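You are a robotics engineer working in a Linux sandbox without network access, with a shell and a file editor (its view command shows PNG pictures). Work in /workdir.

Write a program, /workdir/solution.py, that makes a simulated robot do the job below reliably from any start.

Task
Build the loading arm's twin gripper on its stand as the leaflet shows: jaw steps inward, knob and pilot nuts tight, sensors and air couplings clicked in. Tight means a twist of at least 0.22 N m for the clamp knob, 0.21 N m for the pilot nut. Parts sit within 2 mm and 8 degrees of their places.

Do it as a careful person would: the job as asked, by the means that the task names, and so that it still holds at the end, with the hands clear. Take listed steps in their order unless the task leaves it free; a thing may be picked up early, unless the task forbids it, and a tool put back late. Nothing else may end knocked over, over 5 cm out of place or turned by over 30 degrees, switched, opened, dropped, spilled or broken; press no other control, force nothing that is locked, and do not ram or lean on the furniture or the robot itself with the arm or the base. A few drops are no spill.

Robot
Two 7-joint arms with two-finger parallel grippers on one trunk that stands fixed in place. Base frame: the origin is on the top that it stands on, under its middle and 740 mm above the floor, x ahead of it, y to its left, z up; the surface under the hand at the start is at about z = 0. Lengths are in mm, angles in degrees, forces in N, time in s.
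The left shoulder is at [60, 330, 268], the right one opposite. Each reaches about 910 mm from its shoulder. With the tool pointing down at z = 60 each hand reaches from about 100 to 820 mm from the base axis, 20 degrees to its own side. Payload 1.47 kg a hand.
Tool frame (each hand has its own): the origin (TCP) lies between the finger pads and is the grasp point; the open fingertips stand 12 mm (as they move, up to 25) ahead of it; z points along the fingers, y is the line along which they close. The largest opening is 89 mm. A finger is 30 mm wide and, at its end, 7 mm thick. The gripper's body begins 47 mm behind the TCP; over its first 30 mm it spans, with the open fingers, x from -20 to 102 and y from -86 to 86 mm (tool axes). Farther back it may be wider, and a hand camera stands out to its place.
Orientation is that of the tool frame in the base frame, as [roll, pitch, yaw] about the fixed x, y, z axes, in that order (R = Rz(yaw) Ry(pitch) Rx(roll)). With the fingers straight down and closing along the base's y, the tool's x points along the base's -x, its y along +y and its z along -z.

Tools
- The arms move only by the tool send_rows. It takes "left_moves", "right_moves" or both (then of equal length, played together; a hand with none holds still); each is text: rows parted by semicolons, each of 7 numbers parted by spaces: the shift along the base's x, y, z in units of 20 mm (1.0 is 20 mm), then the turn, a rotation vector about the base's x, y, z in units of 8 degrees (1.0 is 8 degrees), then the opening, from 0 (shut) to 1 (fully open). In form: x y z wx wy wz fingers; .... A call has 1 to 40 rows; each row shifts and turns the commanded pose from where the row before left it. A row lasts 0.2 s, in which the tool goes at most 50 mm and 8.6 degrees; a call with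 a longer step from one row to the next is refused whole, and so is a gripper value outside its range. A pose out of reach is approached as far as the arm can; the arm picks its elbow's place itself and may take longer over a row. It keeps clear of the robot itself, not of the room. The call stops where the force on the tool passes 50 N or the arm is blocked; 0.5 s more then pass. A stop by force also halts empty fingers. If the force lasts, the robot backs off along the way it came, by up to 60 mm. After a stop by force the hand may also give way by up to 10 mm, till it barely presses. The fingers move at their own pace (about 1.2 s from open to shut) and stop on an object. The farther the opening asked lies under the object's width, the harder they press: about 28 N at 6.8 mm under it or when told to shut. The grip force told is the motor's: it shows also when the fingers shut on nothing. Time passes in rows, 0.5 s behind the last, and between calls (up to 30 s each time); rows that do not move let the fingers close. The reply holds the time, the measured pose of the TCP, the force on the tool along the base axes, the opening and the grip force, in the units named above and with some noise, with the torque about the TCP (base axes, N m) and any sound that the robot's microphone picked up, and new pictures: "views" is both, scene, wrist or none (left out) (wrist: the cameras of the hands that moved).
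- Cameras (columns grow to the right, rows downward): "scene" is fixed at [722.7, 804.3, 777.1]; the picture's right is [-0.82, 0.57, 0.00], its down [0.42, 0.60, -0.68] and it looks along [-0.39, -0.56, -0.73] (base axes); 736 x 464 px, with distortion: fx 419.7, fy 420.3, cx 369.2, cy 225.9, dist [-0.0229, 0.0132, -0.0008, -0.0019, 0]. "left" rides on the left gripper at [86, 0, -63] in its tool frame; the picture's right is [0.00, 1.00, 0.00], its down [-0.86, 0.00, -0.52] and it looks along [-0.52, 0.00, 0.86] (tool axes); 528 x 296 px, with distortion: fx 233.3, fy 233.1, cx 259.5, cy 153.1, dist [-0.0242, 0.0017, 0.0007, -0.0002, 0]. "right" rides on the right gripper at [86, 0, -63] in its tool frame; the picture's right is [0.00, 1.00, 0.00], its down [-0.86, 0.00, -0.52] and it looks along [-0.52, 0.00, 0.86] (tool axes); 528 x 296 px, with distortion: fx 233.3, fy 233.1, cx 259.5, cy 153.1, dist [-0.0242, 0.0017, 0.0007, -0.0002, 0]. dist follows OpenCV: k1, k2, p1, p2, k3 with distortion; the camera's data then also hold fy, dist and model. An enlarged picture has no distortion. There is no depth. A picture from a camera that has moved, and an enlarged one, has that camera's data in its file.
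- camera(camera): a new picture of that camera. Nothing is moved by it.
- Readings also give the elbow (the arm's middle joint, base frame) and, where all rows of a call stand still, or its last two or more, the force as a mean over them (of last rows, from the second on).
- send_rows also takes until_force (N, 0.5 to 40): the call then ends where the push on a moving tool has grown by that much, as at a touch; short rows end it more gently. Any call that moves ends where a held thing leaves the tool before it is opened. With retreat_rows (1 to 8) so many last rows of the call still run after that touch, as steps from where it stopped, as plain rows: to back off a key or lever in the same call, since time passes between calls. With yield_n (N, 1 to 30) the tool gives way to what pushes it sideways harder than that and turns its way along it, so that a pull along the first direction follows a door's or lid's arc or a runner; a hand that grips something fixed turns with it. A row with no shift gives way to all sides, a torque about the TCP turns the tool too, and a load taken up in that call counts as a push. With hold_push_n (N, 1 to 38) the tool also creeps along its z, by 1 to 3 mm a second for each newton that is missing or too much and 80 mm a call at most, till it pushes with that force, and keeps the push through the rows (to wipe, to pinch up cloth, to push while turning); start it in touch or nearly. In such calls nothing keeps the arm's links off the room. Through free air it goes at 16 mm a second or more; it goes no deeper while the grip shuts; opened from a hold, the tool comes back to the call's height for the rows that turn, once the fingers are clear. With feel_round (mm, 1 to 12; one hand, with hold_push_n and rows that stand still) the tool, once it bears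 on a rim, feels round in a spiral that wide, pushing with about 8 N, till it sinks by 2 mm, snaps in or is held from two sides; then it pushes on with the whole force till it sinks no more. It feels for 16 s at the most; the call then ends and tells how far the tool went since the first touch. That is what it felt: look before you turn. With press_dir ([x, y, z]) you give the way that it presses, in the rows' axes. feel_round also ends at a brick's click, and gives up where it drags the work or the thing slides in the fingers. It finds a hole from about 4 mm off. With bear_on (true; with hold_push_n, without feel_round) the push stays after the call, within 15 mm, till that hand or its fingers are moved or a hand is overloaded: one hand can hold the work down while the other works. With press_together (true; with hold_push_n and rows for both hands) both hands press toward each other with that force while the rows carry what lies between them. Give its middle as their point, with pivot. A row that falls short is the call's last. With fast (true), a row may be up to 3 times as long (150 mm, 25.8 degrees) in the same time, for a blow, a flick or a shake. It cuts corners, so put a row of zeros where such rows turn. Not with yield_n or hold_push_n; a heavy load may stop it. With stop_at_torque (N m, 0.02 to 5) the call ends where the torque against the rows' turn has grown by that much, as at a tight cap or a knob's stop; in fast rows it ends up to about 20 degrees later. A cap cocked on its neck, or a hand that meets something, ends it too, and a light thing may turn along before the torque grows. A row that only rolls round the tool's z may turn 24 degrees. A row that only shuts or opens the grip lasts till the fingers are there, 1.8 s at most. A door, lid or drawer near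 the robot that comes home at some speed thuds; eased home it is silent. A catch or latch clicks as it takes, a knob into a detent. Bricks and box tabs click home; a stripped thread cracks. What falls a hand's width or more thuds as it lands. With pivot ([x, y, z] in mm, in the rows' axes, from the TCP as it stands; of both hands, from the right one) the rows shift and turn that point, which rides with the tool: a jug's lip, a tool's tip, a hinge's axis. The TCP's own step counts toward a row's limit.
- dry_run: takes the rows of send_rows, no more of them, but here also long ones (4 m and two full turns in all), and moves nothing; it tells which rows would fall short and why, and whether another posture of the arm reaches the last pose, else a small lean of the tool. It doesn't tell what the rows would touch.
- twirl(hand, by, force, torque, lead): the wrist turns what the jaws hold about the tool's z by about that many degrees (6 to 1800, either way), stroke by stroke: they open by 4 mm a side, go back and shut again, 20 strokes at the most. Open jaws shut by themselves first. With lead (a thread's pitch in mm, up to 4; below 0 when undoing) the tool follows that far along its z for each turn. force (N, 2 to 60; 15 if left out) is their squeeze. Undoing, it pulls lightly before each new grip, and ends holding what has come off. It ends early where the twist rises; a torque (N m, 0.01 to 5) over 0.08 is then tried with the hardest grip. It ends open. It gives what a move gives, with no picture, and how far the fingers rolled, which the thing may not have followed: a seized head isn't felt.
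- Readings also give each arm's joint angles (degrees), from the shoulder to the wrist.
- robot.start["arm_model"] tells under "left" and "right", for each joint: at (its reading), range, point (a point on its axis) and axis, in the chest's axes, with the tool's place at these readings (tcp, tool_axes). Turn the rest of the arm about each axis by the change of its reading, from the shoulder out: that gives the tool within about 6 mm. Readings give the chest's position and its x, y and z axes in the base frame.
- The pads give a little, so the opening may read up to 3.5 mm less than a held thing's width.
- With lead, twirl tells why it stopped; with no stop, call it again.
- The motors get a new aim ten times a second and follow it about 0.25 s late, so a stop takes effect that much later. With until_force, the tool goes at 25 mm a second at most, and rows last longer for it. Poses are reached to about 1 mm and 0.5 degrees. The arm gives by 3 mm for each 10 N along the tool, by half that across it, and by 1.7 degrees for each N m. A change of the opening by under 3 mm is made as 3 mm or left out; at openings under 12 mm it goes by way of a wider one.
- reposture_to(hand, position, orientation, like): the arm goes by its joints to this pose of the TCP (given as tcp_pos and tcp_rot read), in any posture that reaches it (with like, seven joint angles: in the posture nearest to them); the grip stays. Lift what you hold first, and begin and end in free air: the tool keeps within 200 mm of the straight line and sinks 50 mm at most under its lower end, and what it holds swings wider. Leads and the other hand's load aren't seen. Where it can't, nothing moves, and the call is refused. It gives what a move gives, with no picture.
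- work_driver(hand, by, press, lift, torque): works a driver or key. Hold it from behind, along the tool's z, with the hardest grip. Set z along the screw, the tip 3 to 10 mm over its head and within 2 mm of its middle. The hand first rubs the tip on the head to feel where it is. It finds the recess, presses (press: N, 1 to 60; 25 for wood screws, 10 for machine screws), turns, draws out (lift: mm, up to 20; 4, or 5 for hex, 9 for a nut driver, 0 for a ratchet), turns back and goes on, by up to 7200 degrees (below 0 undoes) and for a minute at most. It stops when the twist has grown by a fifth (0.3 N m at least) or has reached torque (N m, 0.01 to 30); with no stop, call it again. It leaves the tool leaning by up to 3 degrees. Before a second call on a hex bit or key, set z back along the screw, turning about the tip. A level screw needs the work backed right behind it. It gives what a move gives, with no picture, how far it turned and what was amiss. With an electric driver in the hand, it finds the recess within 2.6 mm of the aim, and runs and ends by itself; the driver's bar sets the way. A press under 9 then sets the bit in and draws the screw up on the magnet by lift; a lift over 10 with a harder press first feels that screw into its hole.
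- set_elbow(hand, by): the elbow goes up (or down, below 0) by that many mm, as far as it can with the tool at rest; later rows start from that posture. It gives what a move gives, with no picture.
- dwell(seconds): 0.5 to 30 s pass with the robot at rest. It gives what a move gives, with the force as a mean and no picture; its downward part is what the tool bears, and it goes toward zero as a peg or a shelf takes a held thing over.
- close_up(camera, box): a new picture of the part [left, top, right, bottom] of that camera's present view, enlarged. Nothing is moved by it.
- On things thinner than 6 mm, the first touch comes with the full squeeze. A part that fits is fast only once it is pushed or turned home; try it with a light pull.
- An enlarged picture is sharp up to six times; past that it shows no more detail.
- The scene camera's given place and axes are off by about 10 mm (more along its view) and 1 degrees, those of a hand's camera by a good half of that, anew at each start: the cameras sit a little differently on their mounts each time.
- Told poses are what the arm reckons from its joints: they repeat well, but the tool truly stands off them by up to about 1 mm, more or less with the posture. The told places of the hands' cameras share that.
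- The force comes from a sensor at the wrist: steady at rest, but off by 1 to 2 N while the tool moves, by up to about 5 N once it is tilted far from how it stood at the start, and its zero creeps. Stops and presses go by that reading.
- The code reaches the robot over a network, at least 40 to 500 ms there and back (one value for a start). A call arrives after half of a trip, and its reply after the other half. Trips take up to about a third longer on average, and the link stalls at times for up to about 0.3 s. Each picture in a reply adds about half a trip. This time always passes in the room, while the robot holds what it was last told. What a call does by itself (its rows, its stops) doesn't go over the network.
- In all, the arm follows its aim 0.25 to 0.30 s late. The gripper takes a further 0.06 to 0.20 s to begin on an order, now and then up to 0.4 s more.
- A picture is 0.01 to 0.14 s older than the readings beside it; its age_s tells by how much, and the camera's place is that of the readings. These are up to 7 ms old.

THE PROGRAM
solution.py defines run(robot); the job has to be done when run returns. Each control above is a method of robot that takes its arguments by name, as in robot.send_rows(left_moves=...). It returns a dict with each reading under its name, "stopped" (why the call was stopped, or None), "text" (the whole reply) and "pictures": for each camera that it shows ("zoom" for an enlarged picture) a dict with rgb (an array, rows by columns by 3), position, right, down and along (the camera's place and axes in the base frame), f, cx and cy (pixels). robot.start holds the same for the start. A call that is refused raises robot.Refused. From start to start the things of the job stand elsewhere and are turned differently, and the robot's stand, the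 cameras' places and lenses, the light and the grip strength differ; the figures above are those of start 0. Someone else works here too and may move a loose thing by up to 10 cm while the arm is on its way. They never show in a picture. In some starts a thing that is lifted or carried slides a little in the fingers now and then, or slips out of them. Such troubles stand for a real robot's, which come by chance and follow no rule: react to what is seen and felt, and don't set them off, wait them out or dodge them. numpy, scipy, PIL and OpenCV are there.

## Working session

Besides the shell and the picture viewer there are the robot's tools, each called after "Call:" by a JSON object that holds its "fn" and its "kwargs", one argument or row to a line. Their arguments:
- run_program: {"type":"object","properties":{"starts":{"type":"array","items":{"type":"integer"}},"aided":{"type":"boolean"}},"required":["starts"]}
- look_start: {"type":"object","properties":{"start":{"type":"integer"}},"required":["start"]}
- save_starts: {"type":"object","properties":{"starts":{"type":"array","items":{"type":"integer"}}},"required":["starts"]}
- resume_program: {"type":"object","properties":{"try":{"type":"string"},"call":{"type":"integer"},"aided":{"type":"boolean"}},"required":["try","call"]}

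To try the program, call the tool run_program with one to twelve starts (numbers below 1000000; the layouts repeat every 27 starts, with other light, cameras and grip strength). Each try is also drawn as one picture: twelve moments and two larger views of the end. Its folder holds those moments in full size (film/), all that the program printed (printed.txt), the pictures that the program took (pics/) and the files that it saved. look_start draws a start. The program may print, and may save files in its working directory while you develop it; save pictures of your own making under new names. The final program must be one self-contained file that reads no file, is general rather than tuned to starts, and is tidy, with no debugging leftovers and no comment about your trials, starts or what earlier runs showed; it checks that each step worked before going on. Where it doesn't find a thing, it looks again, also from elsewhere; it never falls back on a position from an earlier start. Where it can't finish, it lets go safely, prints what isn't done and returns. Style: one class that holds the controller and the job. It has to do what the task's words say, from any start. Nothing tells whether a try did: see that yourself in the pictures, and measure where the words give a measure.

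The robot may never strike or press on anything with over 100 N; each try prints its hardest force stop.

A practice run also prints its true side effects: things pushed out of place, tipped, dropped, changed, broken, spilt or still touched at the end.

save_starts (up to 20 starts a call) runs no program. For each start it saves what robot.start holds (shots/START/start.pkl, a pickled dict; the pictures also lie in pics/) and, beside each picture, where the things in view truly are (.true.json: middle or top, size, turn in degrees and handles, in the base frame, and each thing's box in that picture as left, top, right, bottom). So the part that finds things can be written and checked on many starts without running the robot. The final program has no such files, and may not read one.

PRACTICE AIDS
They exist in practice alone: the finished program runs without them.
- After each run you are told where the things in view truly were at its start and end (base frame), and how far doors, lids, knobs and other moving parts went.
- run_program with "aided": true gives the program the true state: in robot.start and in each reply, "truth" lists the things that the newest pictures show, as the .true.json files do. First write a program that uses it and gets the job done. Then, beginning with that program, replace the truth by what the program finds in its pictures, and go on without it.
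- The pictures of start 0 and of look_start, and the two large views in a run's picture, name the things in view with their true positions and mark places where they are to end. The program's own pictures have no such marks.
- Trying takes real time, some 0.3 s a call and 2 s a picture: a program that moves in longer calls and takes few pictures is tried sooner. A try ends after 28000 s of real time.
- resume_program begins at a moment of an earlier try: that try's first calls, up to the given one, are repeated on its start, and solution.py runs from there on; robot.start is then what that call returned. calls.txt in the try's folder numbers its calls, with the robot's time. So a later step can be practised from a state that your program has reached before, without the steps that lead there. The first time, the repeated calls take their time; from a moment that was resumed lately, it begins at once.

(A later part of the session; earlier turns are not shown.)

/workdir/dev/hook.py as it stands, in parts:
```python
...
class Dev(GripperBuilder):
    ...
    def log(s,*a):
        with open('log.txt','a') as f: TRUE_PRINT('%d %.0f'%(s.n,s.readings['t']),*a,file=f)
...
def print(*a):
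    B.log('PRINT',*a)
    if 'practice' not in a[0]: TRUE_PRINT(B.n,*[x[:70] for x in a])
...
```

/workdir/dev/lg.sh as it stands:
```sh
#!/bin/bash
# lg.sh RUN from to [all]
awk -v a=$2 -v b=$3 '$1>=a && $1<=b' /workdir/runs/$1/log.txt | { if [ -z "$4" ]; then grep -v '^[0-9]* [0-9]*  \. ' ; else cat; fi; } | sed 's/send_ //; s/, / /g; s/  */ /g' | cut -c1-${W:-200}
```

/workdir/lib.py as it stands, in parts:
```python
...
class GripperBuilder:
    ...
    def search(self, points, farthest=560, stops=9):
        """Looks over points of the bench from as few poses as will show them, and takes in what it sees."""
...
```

```bash
cd /workdir; W=170 dev/lg.sh 020_start59 556 600 all | head -70; echo; W=170 dev/lg.sh 020_start70 432 456 all | head -40
```

```text
556 1734 . 34 [445.6 397.2 99. ] F [0.0 0.4 1.0] w 12.8 J3 -53 J7 55 E33 
557 1735 . set_e 1 {'by': 250} [445.6 397.2 99.1] F [-0.2 0.5 1.1] w 12.8 J3 -53 J7 55 E33 ['left OOR: row 1']
558 1735 HELD [-0.1 0.1 -0. ] [-0. 0. -0.] 0.72
558 1735 STAND [ 0.06 -0.73 0.86] 0.01
559 1738 . 2 [444.4 398. 84.3] F [0.2 0.5 1.0] w 12.8 J3 -55 J7 49 E13 
559 1738 SEAT [444.9 397.2 68.2] lean 40
560 1741 . 13 {'until_force': 8} [445.8 396.7 73.3] F [0.8 0.2 1.6] w 12.8 J3 -55 J7 45 E4 ['stopped in row 11 (left hand): force']
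561 1742 . 4 [445.9 396.9 73.2] F [-0.3 -0.7 8.8] w 12.8 J3 -55 J7 45 E5 
562 1744 . 4 [446.2 397. 72.8] F [-2.7 -1.3 16.0] w 12.8 J3 -55 J7 44 E8 
563 1745 . 4 [446.6 396.6 71.9] F [-2.0 -1.2 22.5] w 12.8 J3 -55 J7 43 E10 
564 1746 . 4 [446.4 396.2 69.5] F [-0.3 -0.3 25.2] w 12.8 J3 -55 J7 41 E12 
565 1748 . 4 [446.1 396.5 68.4] F [-0.5 -1.7 31.0] w 12.8 J3 -55 J7 41 E15 
566 1749 . 4 [446. 396.6 68.3] F [-2.1 -3.3 40.2] w 12.8 J3 -55 J7 40 E16 
567 1751 . 1 [444.8 397.4 68.9] F [-0.1 0.1 0.8] w 18.7 J3 -55 J7 40 E13 
568 1752 . 1 [442.2 398.6 64.3] F [-1.6 2.9 18.3] w 19.3 J3 -54 J7 44 E11 
569 1753 . 1 [441.5 399.2 63.4] F [-1.2 4.2 15.6] w 13.1 J3 -54 J7 45 E10 
570 1755 . 4 [441.5 399.5 63.1] F [-7.0 3.7 26.9] w 13.1 J3 -54 J7 44 E12 
571 1756 . 4 [441.4 399.6 63. ] F [-8.6 4.2 35.2] w 13.1 J3 -54 J7 44 E12 
572 1758 . 4 [441.2 399.7 62.7] F [-11.2 2.6 46.1] w 13.1 J3 -54 J7 43 E15 
573 1759 . 4 [440.3 400.7 62.9] F [-3.2 1.3 5.1] w 12.8 J3 -54 J7 42 E12 ['stopped in row 2 (left hand): the force on the tool passed its limit at 53 N (the readings are 
574 1761 . 1 [440.3 400.6 62.9] F [-0.2 0.7 1.4] w 18.7 J3 -54 J7 42 E12 
575 1762 . 1 [445.5 396. 72.8] F [-0.2 0.1 1.3] w 18.7 J3 -54 J7 46 E4 
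576 1763 . 1 [445.4 396.1 72.5] F [0.0 0.4 1.1] w 13.7 J3 -54 J7 45 E4 
577 1765 . 9 {'until_force': 6} [445.5 396.1 81.4] F [-0.1 0.3 0.9] w 13.7 J3 -53 J7 48 E8 
577 1765 PRINT Setback: the coupling does not click in.
578 1767 . 7 [445.2 396.5 165.7] F [-0.2 0.5 1.0] w 13.7 J3 -41 J7 77 E76 
580 1775 . 32 [445.8 179.4 165.2] F [0.2 0.8 0.9] w 13.7 J3 -43 J7 -6 E10 
581 1776 . set_e 1 {'by': 250} [445.9 179.7 165.2] F [0.1 0.3 1.0] w 13.7 J3 -43 J7 -6 E10 ['left OOR: row 1']
582 1783 . 32 [327.3 -18.5 165. ] F [0.3 -0.2 0.4] w 13.7 J3 -28 J7 -86 E28 
583 1784 . set_e 1 {'by': 250} [327.6 -18.4 165.2] F [0.2 0.3 0.8] w 13.7 J3 -28 J7 -86 E28 ['left OOR: row 1']
584 1791 . 32 [ 171.6 -111.7 97.1] F [0.1 0.4 0.8] w 13.7 J3 -10 J7 -148 E21 
585 1794 . 11 {'until_force': 9} [ 171.9 -111.8 42.8] F [0.3 0.5 0.7] w 13.7 J3 -10 J7 -152 E25 
586 1797 . 14 {'until_force': 4} [ 171.6 -111.5 27.6] F [-0.1 0.3 0.8] w 13.7 J3 -9 J7 -153 E24 
587 1798 . 1 [ 171.7 -111.5 27.5] F [0.2 0.2 0.7] w 22.3 J3 -9 J7 -153 E24 
588 1800 . 6 [ 171.5 -111.8 89.2] F [0.0 0.4 0.6] w 22.3 J3 -11 J7 -149 E24 
588 1800 STEP 16 coupling real 3712 cpu 391
590 1804 . 2 [ 171.6 -111.6 92.8] F [0.6 0.1 0.6] w 73.6 J3 -11 J7 -148 E23 
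591 1804 INSPECT coupling[421 116 8] y-45 t93 e0.00 c0.00 -> coupling[419 117 8] y-45 t93 e0.73 c0.66
591 1804 GRASP left coupling direct cost 105 lean 53 open 23 w13 [ 173.5 -110.5 30.2]
592 1806 . 5 [ 173.5 -110.4 84. ] F [0.2 0.6 0.9] w 23.2 J3 -11 J7 -149 E24 
593 1808 . 11 {'until_force': 7} [ 174. -111. 30.1] F [0.2 0.3 0.9] w 23.2 J3 -9 J7 -153 E24 
594 1810 . 1 [ 174.1 -110.9 30.1] F [-0.2 0.6 1.0] w 12.8 J3 -9 J7 -153 E24 
595 1813 . 9 [ 173.7 -110.5 97.9] F [0.2 0.7 0.2] w 12.8 J3 -10 J7 -148 E22 
597 1819 . 28 [229.5 -88.9 129. ] F [0.0 0.3 0.4] w 12.8 J3 -12 J7 -93 E5 
598 1826 . 28 [427.1 90.4 129. ] F [-0.2 0.2 0.6] w 12.8 J3 -28 J7 -36 E5 
599 1827 . set_e 1 {'by': 250} [426.9 90.3 128.8] F [-0.3 0.0 0.6] w 12.8 J3 -28 J7 -35 E5 ['left OOR: row 1']
600 1833 . 28 [485.6 343.8 129.3] F [-0.1 0.2 0.4] w 12.8 J3 -43 J7 23 E0 

432 1421 HELD [ 0.1 -0. 0.1] [0. 0. 0.] 0.57
432 1421 STAND [-0.15 -0.84 0.51] 0.07
433 1424 . 3 [478.7 362.6 83.1] F [-1.0 0.0 0.8] w 12.8 J3 -44 J7 50 E8 
433 1424 SEAT [479.1 362.7 67.2] lean 40
434 1426 . 12 {'until_force': 8} [479.1 362.6 72.6] F [-0.5 -0.1 1.0] w 12.8 J3 -43 J7 47 E18 ['stopped in row 11 (left hand): force']
435 1428 . 4 [479.3 362.7 72.4] F [-3.9 -0.8 8.8] w 12.8 J3 -43 J7 47 E18 
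436 1429 . 4 [479.6 362.8 71.6] F [-3.9 -1.1 13.6] w 12.8 J3 -43 J7 46 E19 
437 1431 . 4 [479.6 362.3 71.1] F [-2.8 -0.2 19.3] w 12.8 J3 -43 J7 45 E19 
438 1432 . 4 [479.9 362.3 70.6] F [-1.6 -0.8 24.4] w 12.8 J3 -43 J7 43 E20 
439 1434 . 4 [479.2 362.1 67.7] F [0.0 -1.6 24.4] w 12.8 J3 -43 J7 42 E23 
440 1435 . 4 [479.2 362.4 66.4] F [-1.8 -2.2 31.3] w 12.8 J3 -43 J7 42 E24 
441 1437 . 4 [479.1 362.5 66.3] F [-4.7 -3.0 39.4] w 12.8 J3 -43 J7 42 E24 
442 1439 . 1 [478.4 362.9 67.3] F [-0.7 0.4 0.8] w 18.7 J3 -43 J7 42 E23 
443 1440 . 1 [474.9 365.2 61.6] F [-5.1 1.9 21.9] w 19.1 J3 -43 J7 46 E23 
444 1442 . 1 [473.9 366.2 60.6] F [-6.7 4.2 19.7] w 12.8 J3 -43 J7 46 E23 
445 1443 . 4 [473.9 366.4 60.4] F [-9.6 3.7 27.5] w 12.8 J3 -43 J7 45 E23 
446 1445 . 4 [473.8 366.6 60.2] F [-13.2 3.5 35.5] w 12.3 J3 -43 J7 45 E24 
447 1446 . 4 [473.8 366.9 59.8] F [-15.1 4.3 44.2] w 12.3 J3 -43 J7 44 E25 
448 1447 . 4 [472.2 369.4 60.5] F [-6.1 3.9 7.5] w 0.0 J3 -43 J7 43 E24 ['stopped in row 2 (left hand): the force on the tool passed its limit at 51 N (the readings are f
449 1449 . 1 [471.9 369.7 60.6] F [-0.7 0.0 0.9] w 18.7 J3 -43 J7 43 E23 
450 1450 . 1 [480.8 360.3 70.5] F [-0.5 0.1 1.0] w 18.7 J3 -42 J7 46 E19 
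451 1451 . 1 [481. 360.3 70.6] F [-0.1 0.4 0.8] w 12.8 J3 -42 J7 46 E19 
452 1454 . 9 {'until_force': 6} [481.1 360.2 80. ] F [-0.8 0.1 0.5] w 12.8 J3 -42 J7 49 E11 
452 1454 PRINT Setback: the coupling does not click in.
453 1456 . 7 [480.6 360.5 165.1] F [-0.6 0.1 0.5] w 12.8 J3 -37 J7 77 E48 
455 1463 . 28 [487.7 209.3 164.7] F [-1.6 0.5 0.5] w 12.8 J3 -36 J7 -4 E0 
456 1464 . set_e 1 {'by': 250} [487.7 209.7 164.8] F [-1.6 0.6 0.3] w 12.8 J3 -36 J7 -4 E0 ['left OOR: row 1']
```

View /workdir/runs/020_start69/film.png

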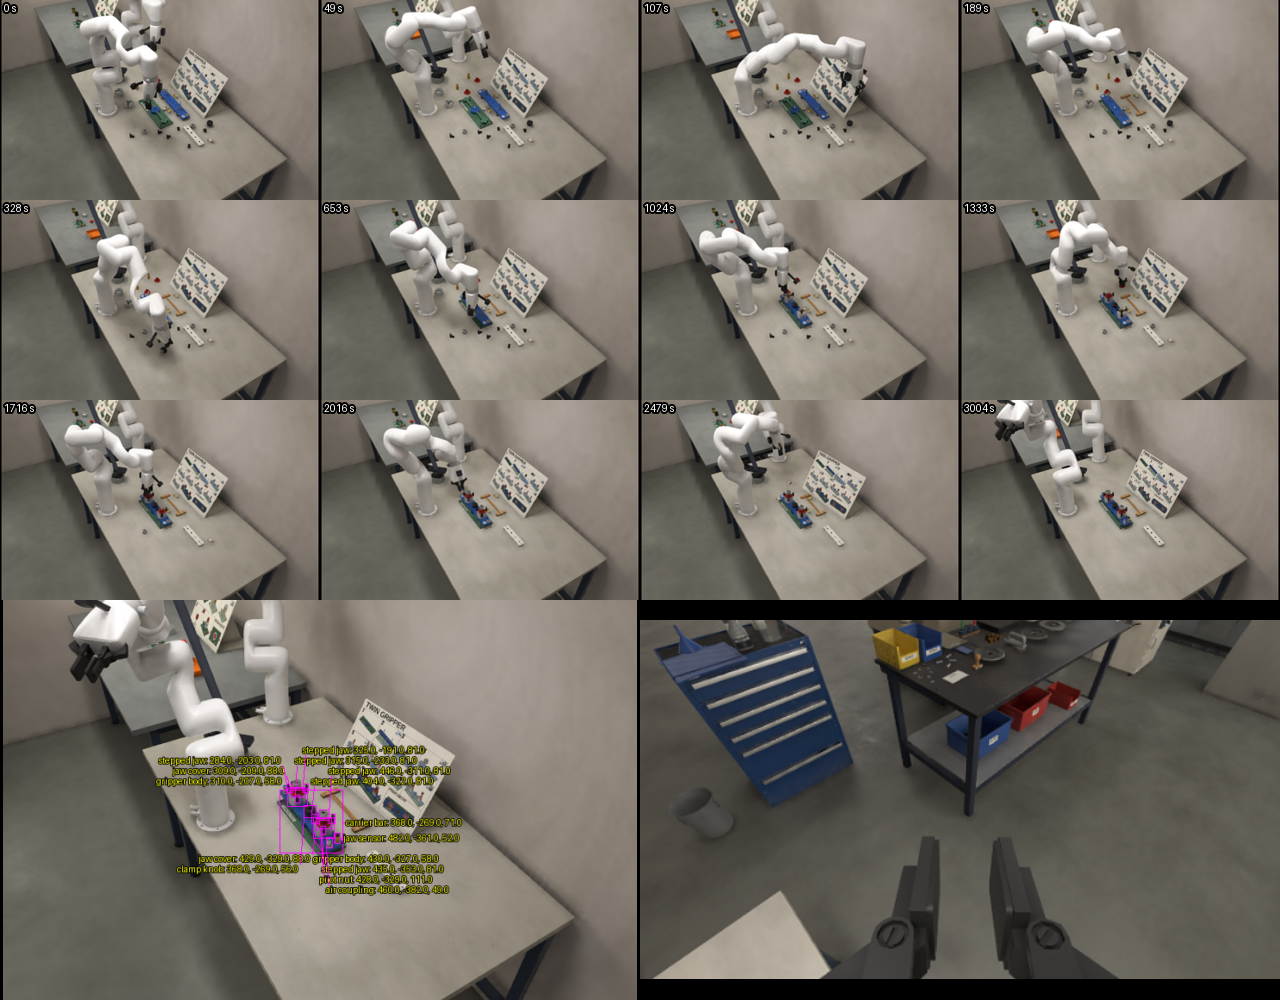

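```bash
cd /workdir; W=150 dev/lg.sh 020_start59 600 660 all | grep -A16 SEAT | head -60; sed -n 556,580p runs/020_start59/calls.txt | cut -c1-260
```

```text
605 1843 SEAT [476.2 398.1 68.3] lean 39
606 1846 . 12 {'until_force': 8} [476.4 398.2 73.4] F [0.1 0.2 0.2] w 12.8 J3 -20 J7 12 E42 ['stopped in row 11 (left hand): force']
607 1848 . 4 [476.6 398.4 73.2] F [-1.6 0.1 7.9] w 12.8 J3 -19 J7 12 E42 
608 1849 . 4 [476.9 398. 72.3] F [-1.7 0.5 13.8] w 12.8 J3 -19 J7 12 E42 
609 1850 . 4 [476.7 398.5 68.1] F [-0.3 -0.5 12.1] w 12.8 J3 -19 J7 11 E42 ['heard: snap']
610 1852 . 1 [476.7 398.6 68. ] F [0.1 0.3 1.0] w 22.9 J3 -19 J7 11 E42 
611 1854 . 4 [475. 398.5 104.6] F [0.2 0.0 0.6] w 22.9 J3 -20 J7 13 E39 
611 1854 STEP 17 coupling real 3817 cpu 396
613 1861 . 13 [411.1 38.5 174.9] F [-0.1 -0.2 0.7] w 88.7 J3 -3 J7 86 E3 
614 1864 . 13 [ 154.9 -146.8 90. ] F [-0.2 0.1 0.9] w 88.7 J3 14 J7 146 E16 
615 1864 INSPECT coupling[498 164 8] y21 t93 e0.68 c0.61 -> coupling[500 163 8] y21 t93 e0.75 c0.67
615 1864 GRASP left coupling move cost 148 lean 3 open 23 w13 [ 138.4 -181.2 27.8]
616 1866 . 5 [ 151.6 -150.7 81.5] F [0.0 0.1 1.2] w 22.9 J3 11 J7 145 E13 
617 1869 . 13 {'until_force': 7} [ 138.1 -180.9 28.6] F [0.0 0.1 1.1] w 22.9 J3 10 J7 150 E21 
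618 1871 . 1 [ 138. -180.9 28.5] F [-0.2 0.1 1.1] w 14.0 J3 10 J7 150 E21 
619 1874 . 9 [ 154.5 -143. 95.5] F [0.0 0.0 0.5] w 14.0 J3 11 J7 144 E11 
621 1879 . 24 [516. 150. 96.2] F [0.1 0.6 0.2] w 14.0 J3 -1 J7 36 E1 
--
643 1942 SEAT [240.6 161.9 71.4] lean 29
644 1944 . 12 {'until_force': 8} [240.7 161.9 77.5] F [-0.2 0.2 1.3] w 13.7 J3 16 J7 -46 E27 ['stopped in row 10 (left hand): force']
645 1946 . 4 [240.6 161.5 77. ] F [-2.0 3.0 9.8] w 13.7 J3 16 J7 -46 E28 
646 1947 . 4 [240.7 161.3 75.7] F [-1.9 3.1 15.2] w 13.7 J3 16 J7 -45 E27 
647 1949 . 4 [240.6 161.9 71.8] F [-3.7 1.2 14.9] w 13.1 J3 16 J7 -45 E26 ['heard: snap']
648 1950 . 1 [240.5 162. 71.7] F [-0.4 0.4 1.4] w 23.2 J3 16 J7 -45 E27 
649 1952 . 4 [240.5 164.6 109.2] F [-0.6 0.4 0.8] w 23.2 J3 14 J7 -53 E34 
649 1952 STEP 18 sensor real 3962 cpu 405
651 1958 . 15 [299.7 294.9 179.1] F [-0.2 0.2 1.4] w 88.7 J3 -5 J7 -33 E18 
652 1962 . 14 [260.3 370.1 90.1] F [-0.1 0.5 1.2] w 88.7 J3 -16 J7 -14 E49 
653 1962 INSPECT sensor[ 0 -141 7] y116 t93 e0.40 c0.78 <T 2 t93> -> sensor[ 2 -140 7] y106 t93 e0.43 c0.88 <T 1 t93>
653 1962 GRASP left sensor move cost 116 lean 7 open 23 w13 [260.4 369.7 27.8]
654 1964 . 6 [260.8 369.9 81.1] F [-0.1 0.0 1.0] w 23.2 J3 -18 J7 -21 E51 
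655 1967 . 11 {'until_force': 7} [260.6 369.8 27.9] F [-0.1 0.2 1.0] w 23.2 J3 -20 J7 -19 E34 
656 1969 . 1 [260.4 369.7 27.6] F [-0.2 0.2 1.1] w 12.8 J3 -20 J7 -19 E34 
657 1972 . 9 [260.6 369.7 95.7] F [0.1 0.5 0.7] w 12.8 J3 -17 J7 -21 E54 
659 1977 . 22 [391.6 448. 95.4] F [-0.1 0.4 1.1] w 12.8 J3 -17 J7 30 E12 
556 1734.1 s send_rows
557 1735.0 s set_elbow
558 1735.2 s close_up
559 1737.7 s send_rows
560 1740.6 s send_rows
561 1742.0 s send_rows
562 1743.5 s send_rows
563 1745.0 s send_rows
564 1746.4 s send_rows
565 1747.9 s send_rows
566 1749.3 s send_rows
567 1751.2 s send_rows
568 1752.1 s send_rows
569 1753.3 s send_rows
570 1754.8 s send_rows
571 1756.2 s send_rows
572 1757.7 s send_rows
573 1758.7 s send_rows
574 1760.7 s send_rows
575 1761.5 s send_rows
576 1762.8 s send_rows
577 1765.3 s send_rows
578 1767.3 s send_rows
579 1767.7 s dry_run
580 1774.8 s send_rows
```

```bash
cd /workdir; cat dev/hook.py | head -150; cat src/f_plan.py
```

```text
import pickle, time, os, traceback
RESUME=None
STOP=99
DROP=0
GROUPS=0
LIMIT=9000
TRUE_PRINT=print
KINDN={'carrier bar':'bar','gripper body':'body','wedge piston':'piston','jaw cover':'cover','stepped jaw':'jaw','clamp knob':'knob','pilot nut':'nut','jaw sensor':'sensor','air coupling':'coupling'}
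class Enough(Exception): pass
class Dev(GripperBuilder):
    n=0;k=0;drop_in=None;drops=0;truth=();t_step=None;dice=None;fails=()
    def log(s,*a):
        with open('log.txt','a') as f: TRUE_PRINT('%d %.0f'%(s.n,s.readings['t']),*a,file=f)
    def call(s,control,**a):
        if time.time()-T0>LIMIT: raise Enough
        try: r=GripperBuilder.call(s,control,**a)
        except Setback: s.n+=1;raise
        s.n+=1;h=s.hand
        if r.get('truth'): s.truth=r['truth']
        if control=='close_up': s.pic=r['pictures']['zoom'];return r
        if control=='camera': return r
        if control=='dry_run':
            if 'short' in r['text']: s.log(' . dry',r['text'][:170])
            return r
        extra=[l for l in r['text'].split('\n') if not l.startswith(('left_','right_','t:','chest','truth')) and 'joints allow' not in l]
        extra=[l.replace('the force on the tool changed by as much as was asked; the commanded pose now lies on the row\'s line, as far along as the tool got','force').replace('hand out of reach, approached as far as the arm can','OOR') for l in extra]
        o={k:v for k,v in a.items() if k not in('views','left_moves','right_moves','hand','press_dir','position','orientation','like')}
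        mv=a.get(h+'_moves','')
        s.log(' .',control[:5],mv.count(';')+1,o or '',np.round(r[h+'_tcp_pos'],1),'F',r[h+'_contact_force'],'w',r[h+'_width'],'J3 %d J7 %d'%tuple(r[h+'_joint angles'][i] for i in(2,6)),'E%d'%(np.linalg.norm(posture(h,s.tool())[1]-r[h+'_elbow']) if posture(h,s.tool()) else -1),[e for e in extra if not e.startswith('stops so far')] or '')
        return r
    def look(s,*a,**k):
        v=GripperBuilder.look(s,*a,**k);v['n']=s.n
        p=s.pic;pickle.dump(dict(pic=dict(rgb=None,png=cv2.imencode('.png',p['rgb'])[1],f=p['f'],cx=p['cx'],cy=p['cy']),tool=v['tool'],opening=v['opening'],hand=s.hand,mount=s.mounts.get(s.hand,CAMERA_MOUNT),stand=s.stand,bench=s.bench,leaflet=s.leaflet,built=len(s.built),held=s.held,things=[dict(t) for t in s.things],truth=s.truth),open('w%04d.pkl'%s.n,'wb'))
        return v
    def rel(s,t):
        m=middle_of(t);tr=[(np.linalg.norm(np.array(x['centre'])-m),x) for x in s.truth if KINDN.get(x['name'])==t['kind']]
        tr=min(tr,key=lambda e:e[0]) if tr else None
        return '%s%s y%d t%d e%.2f c%.2f%s%s'%(t['kind'],place(inverse(s.stand),m).round().astype(int),heading((inverse(s.stand)@t['pose'])[:,0]),tilt(t['pose']),t.get('edges',0),t.get('colour',0),'' if t['sure'] else '?',' <T %.0f t%.0f>'%(tr[0],tr[1].get('tilt',-1)) if tr else '')
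    def now(s):
        k=s.to_fit()[0];return '; '.join(s.rel(t) for t in s.things if t['kind']==k or not t['sure'])
    def calibrate(s):
        GripperBuilder.calibrate(s);s.log('CAL',s.hand,(inverse(CAMERA_MOUNT)@s.mounts[s.hand])[:3,3].round(1),s.stand[:3,3].round(1),heading(s.stand[:,0]).round(2))
    def search(s,p,*a):
        c=time.process_time();n=s.n
        GripperBuilder.search(s,p,*a);s.log('SEARCH',s.hand,len(p),'from',n,'cpu %d'%(time.process_time()-c),{k:len(s.known(k)) for k in MODELS if s.known(k)})
        s.log('   ','; '.join(s.rel(t) for t in s.things) if len(p)>300 else s.now())
    def study(s,t):
        c=time.process_time();n=s.n;b=s.rel(t);GripperBuilder.study(s,t);s.log('STUDY from',n,'cpu %d'%(time.process_time()-c),b,'=>',s.now())
    def choose(s,*a):
        c=time.process_time();r=GripperBuilder.choose(s,*a)
        if time.process_time()-c>10: s.log('CHOOSE cpu %d'%(time.process_time()-c))
        return r
    def drag(s,p):
        s.log('DRAG',p['hand'],s.rel(p['thing']),p['shift'].round(),'lean %d'%(180-tilt(p['take']['tool'])),p['take']['tool'][:3,3].round(1));return GripperBuilder.drag(s,p)
    def regain(s,*a):
        n=s.n;r=GripperBuilder.regain(s,*a)
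        if s.n>n: s.log('REGAIN',bool(r))
        return r
    def lose(s,*a):
        s.drop_in=None;s.log('LOSE',a,place(inverse(s.stand),s.tool()[:3,3]).round());GripperBuilder.lose(s,*a)
    def inspect(s,t):
        b=s.rel(t);r=GripperBuilder.inspect(s,t);s.log('INSPECT',b,'->',s.rel(r) if r else 'None '+s.now());return r
    def grasp(s,p):
        s.log('GRASP',s.hand,p['thing']['kind'],'move' if p['goal'] is not None else 'direct','cost %d lean %d open %d w%d'%(p['cost'],180-tilt(p['take']['tool']),p['take']['opening'],grips(p['thing']['kind'])[p['grip']]['width']),p['take']['tool'][:3,3].round(1))
        GripperBuilder.grasp(s,p);s.drop_in=None
        k=p['thing']['kind']
        if s.dice is None: s.dice=np.random.default_rng(int(abs(s.stand[0,3])*1000))
        if s.dice.random()<(DROP.get(k,DROP.get('*',0)) if isinstance(DROP,dict) else DROP)*(1,.25,0)[min(s.drops,2)]:
            s.drop_in=int(s.dice.choice([s.dice.integers(4,12),s.dice.integers(10,45),s.dice.integers(10,45),s.dice.integers(30,70)]))
    def follow(s,poses,opening=None,**o):
        if s.held and s.drop_in is not None:
            if o: s.drop_in=None if s.tool()[2,3]<50 else 0
            if s.drop_in is not None and s.drop_in<len(poses):
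                k,s.drop_in=s.drop_in,None;s.drops+=1;held,s.held=s.held,None;poses=list(poses)
                if k: GripperBuilder.follow(s,poses[:k])
                s.log('DROP',held['kind'],place(inverse(s.stand),s.tool()[:3,3]).round())
                GripperBuilder.follow(s,[s.aim[s.hand]]*2 if o else (poses[k:]+[poses[-1]]*2)[:2],min(89,held['width']+14));s.set_fingers(min(89,held['width']+14))
                s.lose(held['kind'],'was dropped for practice')
            if s.drop_in is not None: s.drop_in-=len(poses)
        return GripperBuilder.follow(s,poses,opening,**o)
    def travel(s,g,*a,**k):
        r=GripperBuilder.travel(s,g,*a,**k)
        if not r: s.log('NOWAY',g[0][:3,3].round())
        return r
    def see_held(s,v):
        p=s.held['pose'];r=GripperBuilder.see_held(s,v);q=s.held['pose'];pv=frame(z=fingertip(s.width())-6);d=inverse(pv)@q@inverse(p)@pv
        sh=fit_pose([v],MODELS[s.held['kind']],v['tool']@q,[0]*6,[.7])[1]
        s.log('HELD','SLID %s'%r if r.any() else '',d[:3,3].round(1),turn_vector(d[:3,:3]).round(1),'%.2f'%sh);return r
    def find_leaflet(s):
        GripperBuilder.find_leaflet(s);r=inverse(s.bench)@s.leaflet;s.log('LEAFLET',r[:2,3].round(),round(heading(r[:,0]),1))
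    def see_stand(s,*a):
        r=GripperBuilder.see_stand(s,*a);s.log('STAND',(r[:3,3]-s.stand[:3,3]).round(2),round(gap(r,s.stand)[1],2));return r
    def line_up(s,*a):
        r=GripperBuilder.line_up(s,*a);s.log('SEAT',r['tool'][:3,3].round(1),'lean %d'%(180-tilt(r['tool'])));return r
    def seen_height(s,*a):
        r=GripperBuilder.seen_height(s,*a);s.log('CHECK',a[0],r);return r
    def save(s):
        pickle.dump({k:v for k,v in s.__dict__.items() if k not in('robot','readings','pic','last','start_pictures')}|dict(start_pictures={k:dict(p,rgb=np.zeros(p['rgb'].shape[:2]+(0,))) for k,p in s.start_pictures.items()}),open('state%d.pk'%s.n,'wb'))
    def fit(s,kind,seat):
        s.log('STEP',len(s.built),kind,'real %d cpu %d'%(time.time()-T0,time.process_time()));s.save()
        if len(s.built)>=STOP: raise Enough
        GripperBuilder.fit(s,kind,seat);s.drops=0
    def insist(s,step,*a):
        r=GripperBuilder.insist(s,step,*a)
        if not r and a:
            s.log('FAIL',len(s.built),a[0]);s.fails+=((len(s.built),a[0]),)
            if DROP and a[0] in('jaw','coupling','sensor','nut','knob'):
                s.built.append(a);s.drops=0;s.lost.clear();s.recover();return True
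        return r
    def leave(s):
        if sys.exc_info()[0] is None: GripperBuilder.leave(s)
    def find_stand(s):
        if RESUME:
            s.__dict__.update(pickle.load(open(RESUME,'rb')));s.aim={h:s.aim[h] if gap(s.aim[h],s.tool(h))[0]<3 else s.tool(h) for h in HANDS};s.kept=s.searches
        else: GripperBuilder.find_stand(s)
    def survey(s):
        if not RESUME: GripperBuilder.survey(s)
        if GROUPS:
            g=int(abs(s.stand[0,3])*1000)%5 if not RESUME else s.group;s.group=g;s.log('GROUP',g)
            if g>=2: STEPS[:]=STEPS[:4]+(STEPS[12:] if g==2 else STEPS[16:]+STEPS[12:16] if g==3 else STEPS[12:13]+STEPS[14:15]+STEPS[17:19]+STEPS[13:14]+STEPS[15:17]+STEPS[19:])+STEPS[4:12]
import sys
def print(*a):
    B.log('PRINT',*a)
    if 'practice' not in a[0]: TRUE_PRINT(B.n,*[x[:70] for x in a])
def run(robot):
    global B,T0
    T0=time.time();np.set_printoptions(precision=2,suppress=True,linewidth=250,legacy='1.25')
    if 'pictures' not in robot.start: robot.start['pictures']={}
    B=Dev(robot)
    try: B.run()
    except Enough: pass
    except Exception: TRUE_PRINT(traceback.format_exc()[-900:]);B.log('CRASH',traceback.format_exc())
    import resource;TRUE_PRINT('built',len(B.built),B.fails,'t',B.readings['t'],'real',round(time.time()-T0),'cpu',round(time.process_time()),'MB',resource.getrusage(resource.RUSAGE_SELF).ru_maxrss//1024)
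# ---------------------------------------------------------------- the leaflet's steps and the ways to hold a part

# Each part and its seat in the stand's frame, in the leaflet's order.
STEPS = ([('bar', frame(z=BAR_SEAT)), ('knob', frame(z=BAR_TOP))]
         + [('body', frame(rod, 0, BAR_TOP)) for rod in RODS]
         + [('piston', frame(rod, 0, 52.2)) for rod in RODS]
         + [('jaw', frame(rod, 0, 65.5, yaw=slot) @ frame(25.15)) for rod in RODS for slot in SLOTS]
         + [('cover', frame(rod, 0, 75.8)) for rod in RODS]
         + [('nut', frame(rod, 0, 100)) for rod in RODS]
         + [('coupling', frame(x, -SOCKET_Y, 30)) for x in (-SOCKET_X, SOCKET_X)]
         + [('sensor', frame(x, SOCKET_Y, 30)) for x in (-SOCKET_X, SOCKET_X)])
SCREWS, PLUGS = ('knob', 'nut'), ('coupling', 'sensor')

# How far over its seat a part first meets what guides it, and how far the tool may lean there.
ENTRY = {'bar': 28, 'knob': 16, 'body': 74, 'piston': 62, 'jaw': 10, 'cover': 38, 'nut': 14,
         'coupling': 10, 'sensor': 10}
SEAT_LEAN = {'bar': 12, 'coupling': 42, 'sensor': 42}
SLIDE_LIMIT = {'bar': 26, 'knob': 1.5, 'nut': 1.5, 'jaw': 1.5}     # the turn in the fingers that a lean can make up for
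STANDOFF = 62.0             # the height from which a hand looks at a part before it takes it
HOVER = 22.0                # and over the entry, from which it looks at the seat

# Where the pads can take a part: the point between them, the tool's turn there, the width, and what it costs.
ACROSS, ALONG, UPRIGHT = frame(roll=180), frame(roll=180, yaw=90), frame(roll=90)
HOLDS = {
    'bar': [((0, 0, 12), ACROSS, 58, 0)] + [((x, 0, 6), frame(roll=180 + skew), 58 + bool(skew), 25 + 2 * abs(skew))
                                            for x in (-31, 31) for skew in (0, -10, 10, -17, 17)],
    'knob': [((0, 0, 21), ACROSS, 35, 0), ((0, 0, 16), UPRIGHT, 32, 40)],
    'body': [((0, 7, 27), ALONG, 58, 0)],
    'piston': [((0, 0, 36), ACROSS, 16, 0), ((0, 0, 11), ACROSS, 21, 20), ((0, 0, 22.5), UPRIGHT, 45, 40)],
    'jaw': [((8, 0, 21.5), ACROSS, 12, 0), ((0, 0, 6.5), ALONG, 26, 20), ((10, 0, 14.4), UPRIGHT, 29, 40),
            ((4, 0, 13), ACROSS, 12, 15), ((0, 0, 17.5), ACROSS, 12, 35)]
    + [((10.2, y, 26), ALONG, 5.5, 30) for y in (-2.5, 2.5)]
    + [((0, 0, 6.5), frame(roll=180, yaw=side * skew), width, 45)
       for skew, width in ((18, 19), (36, 25), (54, 28), (72, 28)) for side in (-1, 1)],
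    'cover': [((0, 0, 19), ACROSS, 26, 0), ((0, 0, 2.3), ACROSS, 48, 20)],
    'nut': [((0, 0, 12), ACROSS, 27, 0), ((0, 0, 17), ACROSS, 27, 15), ((0, 0, 6), ACROSS, 27, 15),
            ((0, 0, 11), UPRIGHT, 22, 40)],
    'coupling': [((0, 0, 28), ACROSS, 13, 0), ((0, 0, 12.5), ACROSS, 16, 30), ((0, 0, 19), UPRIGHT, 38, 40)],
    'sensor': [((0, 0, 32), ACROSS, 13, 0), ((0, 0, 12), ACROSS, 16, 30), ((0, 0, 21.8), UPRIGHT, 44, 40)],
}
# Where that point can lie on a pad: across it, back from its tip, and what that costs.
PAD_SPOTS = [(0, 9, 0), (0, 5.5, 6), (0, 4, 12)] + [
    (side * across, depth, cost) for side in (-1, 1) for across, depth, cost in ((9, 6, 10), (11, 4, 16), (12, 3, 26))]


def spins(kind):
    """The turns about its own axis that leave a part as it is."""
    count = {'bar': 1, 'jaw': 1, 'body': 3}.get(kind, 24)
    return np.array([frame(yaw=360 * i / count) for i in range(count)])


@functools.lru_cache(maxsize=None)
def grips(kind):
    """The ways to hold a kind of part: the tool's pose in the part's frame, the width and a cost."""
    found, boxes = [], bounds(MODELS[kind], frame())
    is_round = len(spins(kind)) > 3
    for point, closing, width, hold_cost in HOLDS[kind]:
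        angles = (0, 5) if is_round and closing is UPRIGHT else range(0, 360, 10)
        flips = (0,) if is_round and closing is ACROSS else (0, 180)
        tip, bulk = fingertip(width), hand_balls(width)[hand_balls(width)[:, 3] > 1]
        pads = [(x, side * (width / 2 + 1), tip - z) for x in range(-15, 16, 3) for z in range(0, 38, 3)
                for side in (-1, 1)]
        for flip, angle, (across, depth, cost) in itertools.product(flips, angles, PAD_SPOTS):
            if kind in SCREWS and closing is ACROSS and across and not angle:
                continue
            pose = frame(*point) @ closing @ frame(pitch=angle, yaw=flip) @ frame(across, 0, depth - tip)
            if ((distances(boxes, place(pose, bulk[:, :3])) - bulk[:, 3]).min() > 0
                    and not within(MODELS[kind], place(pose, pads)).any()):
                found.append(dict(pose=pose, width=width, cost=hold_cost + cost))
    return found


@functools.lru_cache(maxsize=None)
def part_points(kind):
    """Points spread through a part, to keep it clear of other things."""
    return np.vstack([place(solid['pose'], list(itertools.product(*(
        np.linspace(low, high, int((high - low) / 18) + 2) for low, high in zip(solid['low'], solid['high'])))))
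        for solid in MODELS[kind] if solid['colour']])


def stance(hand, tool, width, rise, boxes, slants):
    """The cost of coming down to a pose, the opening to do it with and the pose to start from; or None."""
    found = posture(hand, tool)
    if found is None:
        return None
    options, strain = [], (found[0][6] / 70) ** 2 + (found[0][4] / 40) ** 2
    sideways = unit(np.cross(UP, tool[:3, 1]))
    upward = np.cross(tool[:3, 1], sideways)
    for slack, cost in ((10, 0), (5, 8)):
        balls = np.vstack([hand_balls(width), hand_balls(width + slack)])
        below = min(clearance(hand, tool, balls, boxes), 7)
        for slant in slants if below > 0.7 else ():
            way = rise * (upward / upward[2] + slant * sideways)
            room = min(below, *(clearance(hand, frame(*share * way) @ tool, balls, boxes) for share in (0.25, 0.5, 1)))
            if room > 0.7:
                options.append(dict(tool=tool, over=frame(*way) @ tool, opening=width + slack,
                                    cost=cost + strain + 4 * (7 - room) + 15 * abs(slant)))
            if room > min(below - 1, 4):
                break
        if options and options[-1]['cost'] < strain + 12:
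            break
    return min(options, key=lambda option: option['cost'], default=None)


def stances(hand, kind, pose, boxes, rise, steepest=66, skew=8, bias=lambda tool: 0, slants=(0,), choice=None):
    """How a hand can stand at a part: the least cost for each grip, and a function that ranks a grip's stances."""
    choice = choice or grips(kind)
    widths = np.array([grip['width'] for grip in choice])
    tools = pose @ spins(kind) @ np.array([grip['pose'] for grip in choice])[:, None]
    lean = np.degrees(np.arccos(np.clip(-tools[..., 2, 2], -1, 1)))
    askew = np.degrees(np.arcsin(np.minimum(np.abs(tools[..., 2, 1]), 1)))
    usable = (lean <= steepest) & (askew < skew)
    for width in set(widths):
        these = usable & (widths == width)[:, None]
        balls = np.vstack([hand_balls(width), hand_balls(width + 5)])
        heights = tools[these][:, 2, :3] @ balls[:, :3].T + tools[these][:, 2, 3:]
        usable[these] = (heights - 1.25 * balls[:, 3]).min(1) > 0.9
    least = np.where(usable, lean ** 2 / 100 + askew * (1 if kind == 'bar' else 2), np.inf)

    @functools.lru_cache(maxsize=None)
    def ranked(number):
        options = []
        for tool, cost in zip(tools[number], least[number]):
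            found = cost < np.inf and stance(hand, tool, choice[number]['width'], rise, boxes, slants)
            if found:
                options.append(dict(found, cost=cost + found['cost'] + bias(tool)))
        return sorted(options, key=lambda option: option['cost'])

    return least.min(1), ranked


def cheapest(kind, start, end):
    """The best grip for taking a part from one set of stances to another, with its stances; or None."""
    costs = np.array([grip['cost'] for grip in grips(kind)])
    floor, found = costs + start[0] + end[0], []
    for number in np.argsort(floor):
        if len(found) == 5 or floor[number] >= min([np.inf] + [plan['cost'] for plan in found]):
            break
        if start[1](number) and end[1](number):
            take, puts = start[1](number)[0], end[1](number)
            found.append(dict(grip=number, take=take, puts=puts, cost=costs[number] + take['cost'] + puts[0]['cost']))
    return min(found, key=lambda plan: plan['cost'], default=None)


def moves(hand, kind, takes, way, spots, boxes):
    """Plans for taking a part and laying it down in a certain way at one of some spots."""
    for spot, yaw in itertools.product(spots, range(0, period(kind, *way), 30)):
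        goal = rested(kind, frame(0, 0, 0, *way, yaw)[:3, :3], spot)
        puts = stances(hand, kind, goal, boxes, STANDOFF)
        if np.isinf(takes[0] + puts[0]).all():
            return
        plan = cheapest(kind, takes, puts)
        if plan:
            settles = way in TILTED.get(kind, ())
            yield dict(plan, hand=hand, goal=rested(kind, frame(yaw=yaw)[:3, :3], spot) if settles else goal)


def ways_out(thing, boxes):
    """Level shifts that take a part into the open, the best first."""
    outline, found = place(thing['pose'], CORNERS[thing['kind']]) + 1.5 * UP, []
    for shift in (np.r_[polar(60, angle), 0] for angle in range(0, 360, 20)):
        rooms = [distances(boxes, outline + share * shift).min() for share in np.linspace(0, 1, 9)]
        if min(rooms) > min(rooms[0], 0.5) - 1:
            found.append((distances(boxes, (middle_of(thing) + shift) * [[1, 1, 0], [1, 1, 1]]).min(), shift))
    return [shift for _, shift in sorted(found, key=lambda entry: -entry[0])[:4]]


def presses(thing):
    """Tool poses in which the shut fingertips bear on a part from above, with their costs."""
    middle, face = middle_of(thing), np.array(list(itertools.product((-12, 0, 12), (-7, 0, 7), [fingertip(5)])))
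    tops = {(x // 7, y // 7): np.array([x, y, z + 2])
            for x, y, z in sorted(place(thing['pose'], filling(thing['kind'])), key=lambda point: point[2])}
    for lean, yaw, roll in itertools.product((0, 12, 30, 50, 68), range(0, 360, 20), (0, 90, -90)):
        rotation = (frame(pitch=-lean, yaw=yaw) @ frame(yaw=roll) @ DOWNWARD)[:3, :3]
        spots = face @ rotation.T
        for spot, top in itertools.product(spots[spots[:, 2] < spots[:, 2].min() + 5.5], tops.values()):
            if (lean or not roll) and (lean < 20 or spot[2] < spots[:, 2].min() + 1):
                off_centre = 2 * np.hypot(*(top - middle)[:2]) + np.linalg.norm(spot - spots[4]) / 2
                yield lean ** 2 / 100 + off_centre + middle[2] - top[2], pose_of(top - spot, rotation)


def drags(hand, thing, boxes, bias):
    """Plans for dragging a part into the open under the shut fingertips, the best first."""
    shifts, balls = ways_out(thing, boxes), hand_balls(5)
    near = boxes[distances(boxes, middle_of(thing)[None])[:, 0] < 30]
    for _, tool in sorted(presses(thing) if shifts else [], key=lambda entry: entry[0] + bias(entry[1])):
        if (distances(near, place(tool, balls[:, :3])) - balls[:, 3]).min(initial=np.inf) > 0.7:
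            take = stance(hand, tool, 0, STANDOFF, boxes, (0, 0.6, -0.6))
            for shift in shifts if take else ():
                if all(clearance(hand, frame(*share * shift) @ tool, balls, boxes) > 0.7 for share in (0.15, 0.5, 1)):
                    yield dict(hand=hand, thing=thing, take=take, shift=shift)


def ways_to_lay(kind, below=np.inf):
    """The ways to lay a part down that leave it tipped by less than an angle, the best first."""
    odd = sorted((upset(kind, frame(0, 0, 0, *way)), way) for way in RESTING[kind][1:])
    return RESTING[kind][:1] + TILTED.get(kind, []) + [way for angle, way in odd if angle < below]
```

```bash
cd /workdir; cat > dev/t39.py <<'E'
import sys,re,glob
for run in sorted(sum([glob.glob('runs/%s_*'%p) for p in sys.argv[1:]],[])):
    kind=None;cur=None
    try: L=open(run+'/log.txt').read().split('\n')
    except: continue
    for i,l in enumerate(L):
        w=l.split()
        if len(w)<3: continue
        if w[2]=='STEP': kind=w[4];st=w[3]
        if w[2]=='SEAT' and kind in('coupling','sensor'):
            z0=float(re.search(r'([-\d.]+) *\] lean',l).group(1));lean=w[-1];out=[]
            for m in L[i+1:i+14]:
                r=re.search(r'\. send_ (\d+) (\{.*?\})? *\[(.*?)\] F \[(.*?)\]',m)
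                if not r: break
                if r.group(1)=='1': break
                z=float(r.group(3).split()[2]);F=[float(x) for x in r.group(4).split(',')]
                out.append('%.1f/%.0f%s'%(z-z0,F[2],'*' if 'snap' in m else ''))
            print(run[5:],w[0],st,kind[:4],lean,' '.join(out))
E
./py dev/t39.py 020
```

```text
020_start54 522 16 coup 29 5.1/-2 5.2/6 4.4/11 -0.2/8*
020_start54 611 17 coup 29 5.9/3 5.6/11 4.3/16 0.4/15*
020_start54 645 18 sens 29 2.1/-0 2.0/5 1.6/14 0.3/19*
020_start54 683 19 sens 29 0.9/1 0.7/11 -0.4/18*
020_start57 607 16 coup 29 5.4/0 5.0/8 3.6/15 -0.3/12*
020_start57 644 17 coup 29 6.0/-2 6.0/4 4.6/10 0.1/8*
020_start57 663 18 sens 29 7.4/-1 0.4/0 0.0/8 -1.3/18*
020_start57 702 19 sens 29 8.4/-2 0.5/7 -0.7/13*
020_start58 409 16 coup 30 5.6/0 5.5/8 4.6/13 0.4/11*
020_start58 450 17 coup 29 5.5/-0 5.3/9 4.0/16 0.2/12*
020_start58 483 18 sens 29 1.3/1 1.1/9 0.8/16 0.1/21*
020_start58 522 19 sens 29 1.8/2 1.6/8 0.5/17*
020_start59 559 16 coup 40 5.1/2 5.0/9 4.6/16 3.7/22 1.3/25 0.2/31 0.1/40
020_start59 605 16 coup 39 5.1/0 4.9/8 4.0/14 -0.2/12*
020_start59 643 17 coup 29 6.1/1 5.6/10 4.3/15 0.4/15*
020_start59 677 18 sens 29 1.9/2 1.7/10 1.5/17 0.6/22*
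020_start59 710 19 sens 29 1.6/2 1.3/10 0.3/19*
020_start61 732 16 coup 29 6.7/-2 5.9/7 4.5/13 0.4/10*
020_start61 766 17 coup 29 5.6/-0 5.5/7 4.2/13 0.4/10*
020_start61 787 18 sens 39 1.1/1 0.8/9 -0.5/19*
020_start61 822 19 sens 29 1.9/1 1.8/9 1.6/15 0.6/19*
020_start65 481 16 coup 30 5.9/0 5.8/8 4.8/14 0.9/12*
020_start65 524 17 coup 29 5.8/0 5.5/8 4.3/14 0.2/13*
020_start65 564 18 sens 29 2.1/2 1.9/7 1.5/17 0.6/21*
020_start65 627 19 sens 39 8.1/1 -0.5/2* -0.6/10 -0.8/21 -2.1/25 -5.1/25 -6.1/32 -6.1/40
020_start66 507 16 coup 29 5.6/1 5.5/8 4.7/13 0.1/9*
020_start66 543 17 coup 29 5.5/1 5.1/10 3.7/15 -0.4/12*
020_start66 561 18 sens 29 1.7/1 1.5/9 1.6/15 0.7/19*
020_start66 601 19 sens 29 1.2/1 1.0/9 0.1/17*
020_start68 761 16 coup 29 10.8/1 4.9/2 4.4/12 -0.1/8*
020_start68 862 17 coup 29 6.1/1 6.0/8 4.8/14 1.0/12*
020_start68 900 18 sens 29 1.9/1 1.7/8 0.5/18*
020_start68 1013 19 sens 29 2.2/2 1.9/9 1.7/16 0.9/20*
020_start69 673 16 coup 29 5.7/-0 5.6/9 4.4/16 3.3/22 0.6/23 -2.4/25 -2.9/34
020_start69 836 16 coup 29 10.9/1 11.6/8 9.9/8
020_start69 953 16 coup 30 6.2/-0 5.7/9 4.8/14 2.6/20 -1.6/16*
020_start69 976 17 coup 29 6.2/0 6.1/7 5.1/12 0.8/10*
020_start69 996 18 sens 29 8.7/0 0.9/1 0.5/9 -1.1/19*
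020_start69 1084 19 sens 29 1.8/6 1.5/16 0.7/20*
020_start70 433 16 coup 40 5.4/1 5.2/9 4.4/14 3.9/19 3.4/24 0.5/24 -0.8/31 -0.9/39
020_start70 478 16 coup 40 10.4/0 2.8/1 2.7/7 2.3/14 -1.7/14*
020_start70 514 17 coup 29 5.8/1 5.3/10 4.1/14 -0.4/12*
020_start70 535 18 sens 29 1.5/6 1.2/13 0.2/18*
020_start70 568 19 sens 29 1.8/1 1.6/8 0.6/16*
020_start71 440 16 coup 29 6.6/-2 5.9/6 4.9/11 3.9/15 -0.1/15*
020_start71 479 17 coup 29 10.1/-0 1.8/8 0.9/17 -0.4/24 -2.8/26 -3.0/37 -3.2/45
020_start71 528 18 sens 30 1.6/6 1.3/15 0.4/20*
020_start71 571 19 sens 29 8.1/-0 0.2/9 -1.1/15*
020_start72 859 16 coup 29 5.8/0 5.7/8 4.8/14 1.0/12*
020_start72 897 17 coup 29 5.6/1 5.3/9 3.9/15 -0.2/12*
020_start72 969 18 sens 29 1.7/2 1.6/10 1.4/16 0.4/21*
020_start72 1030 19 sens 29 1.3/1 1.2/10 -0.1/18*
```

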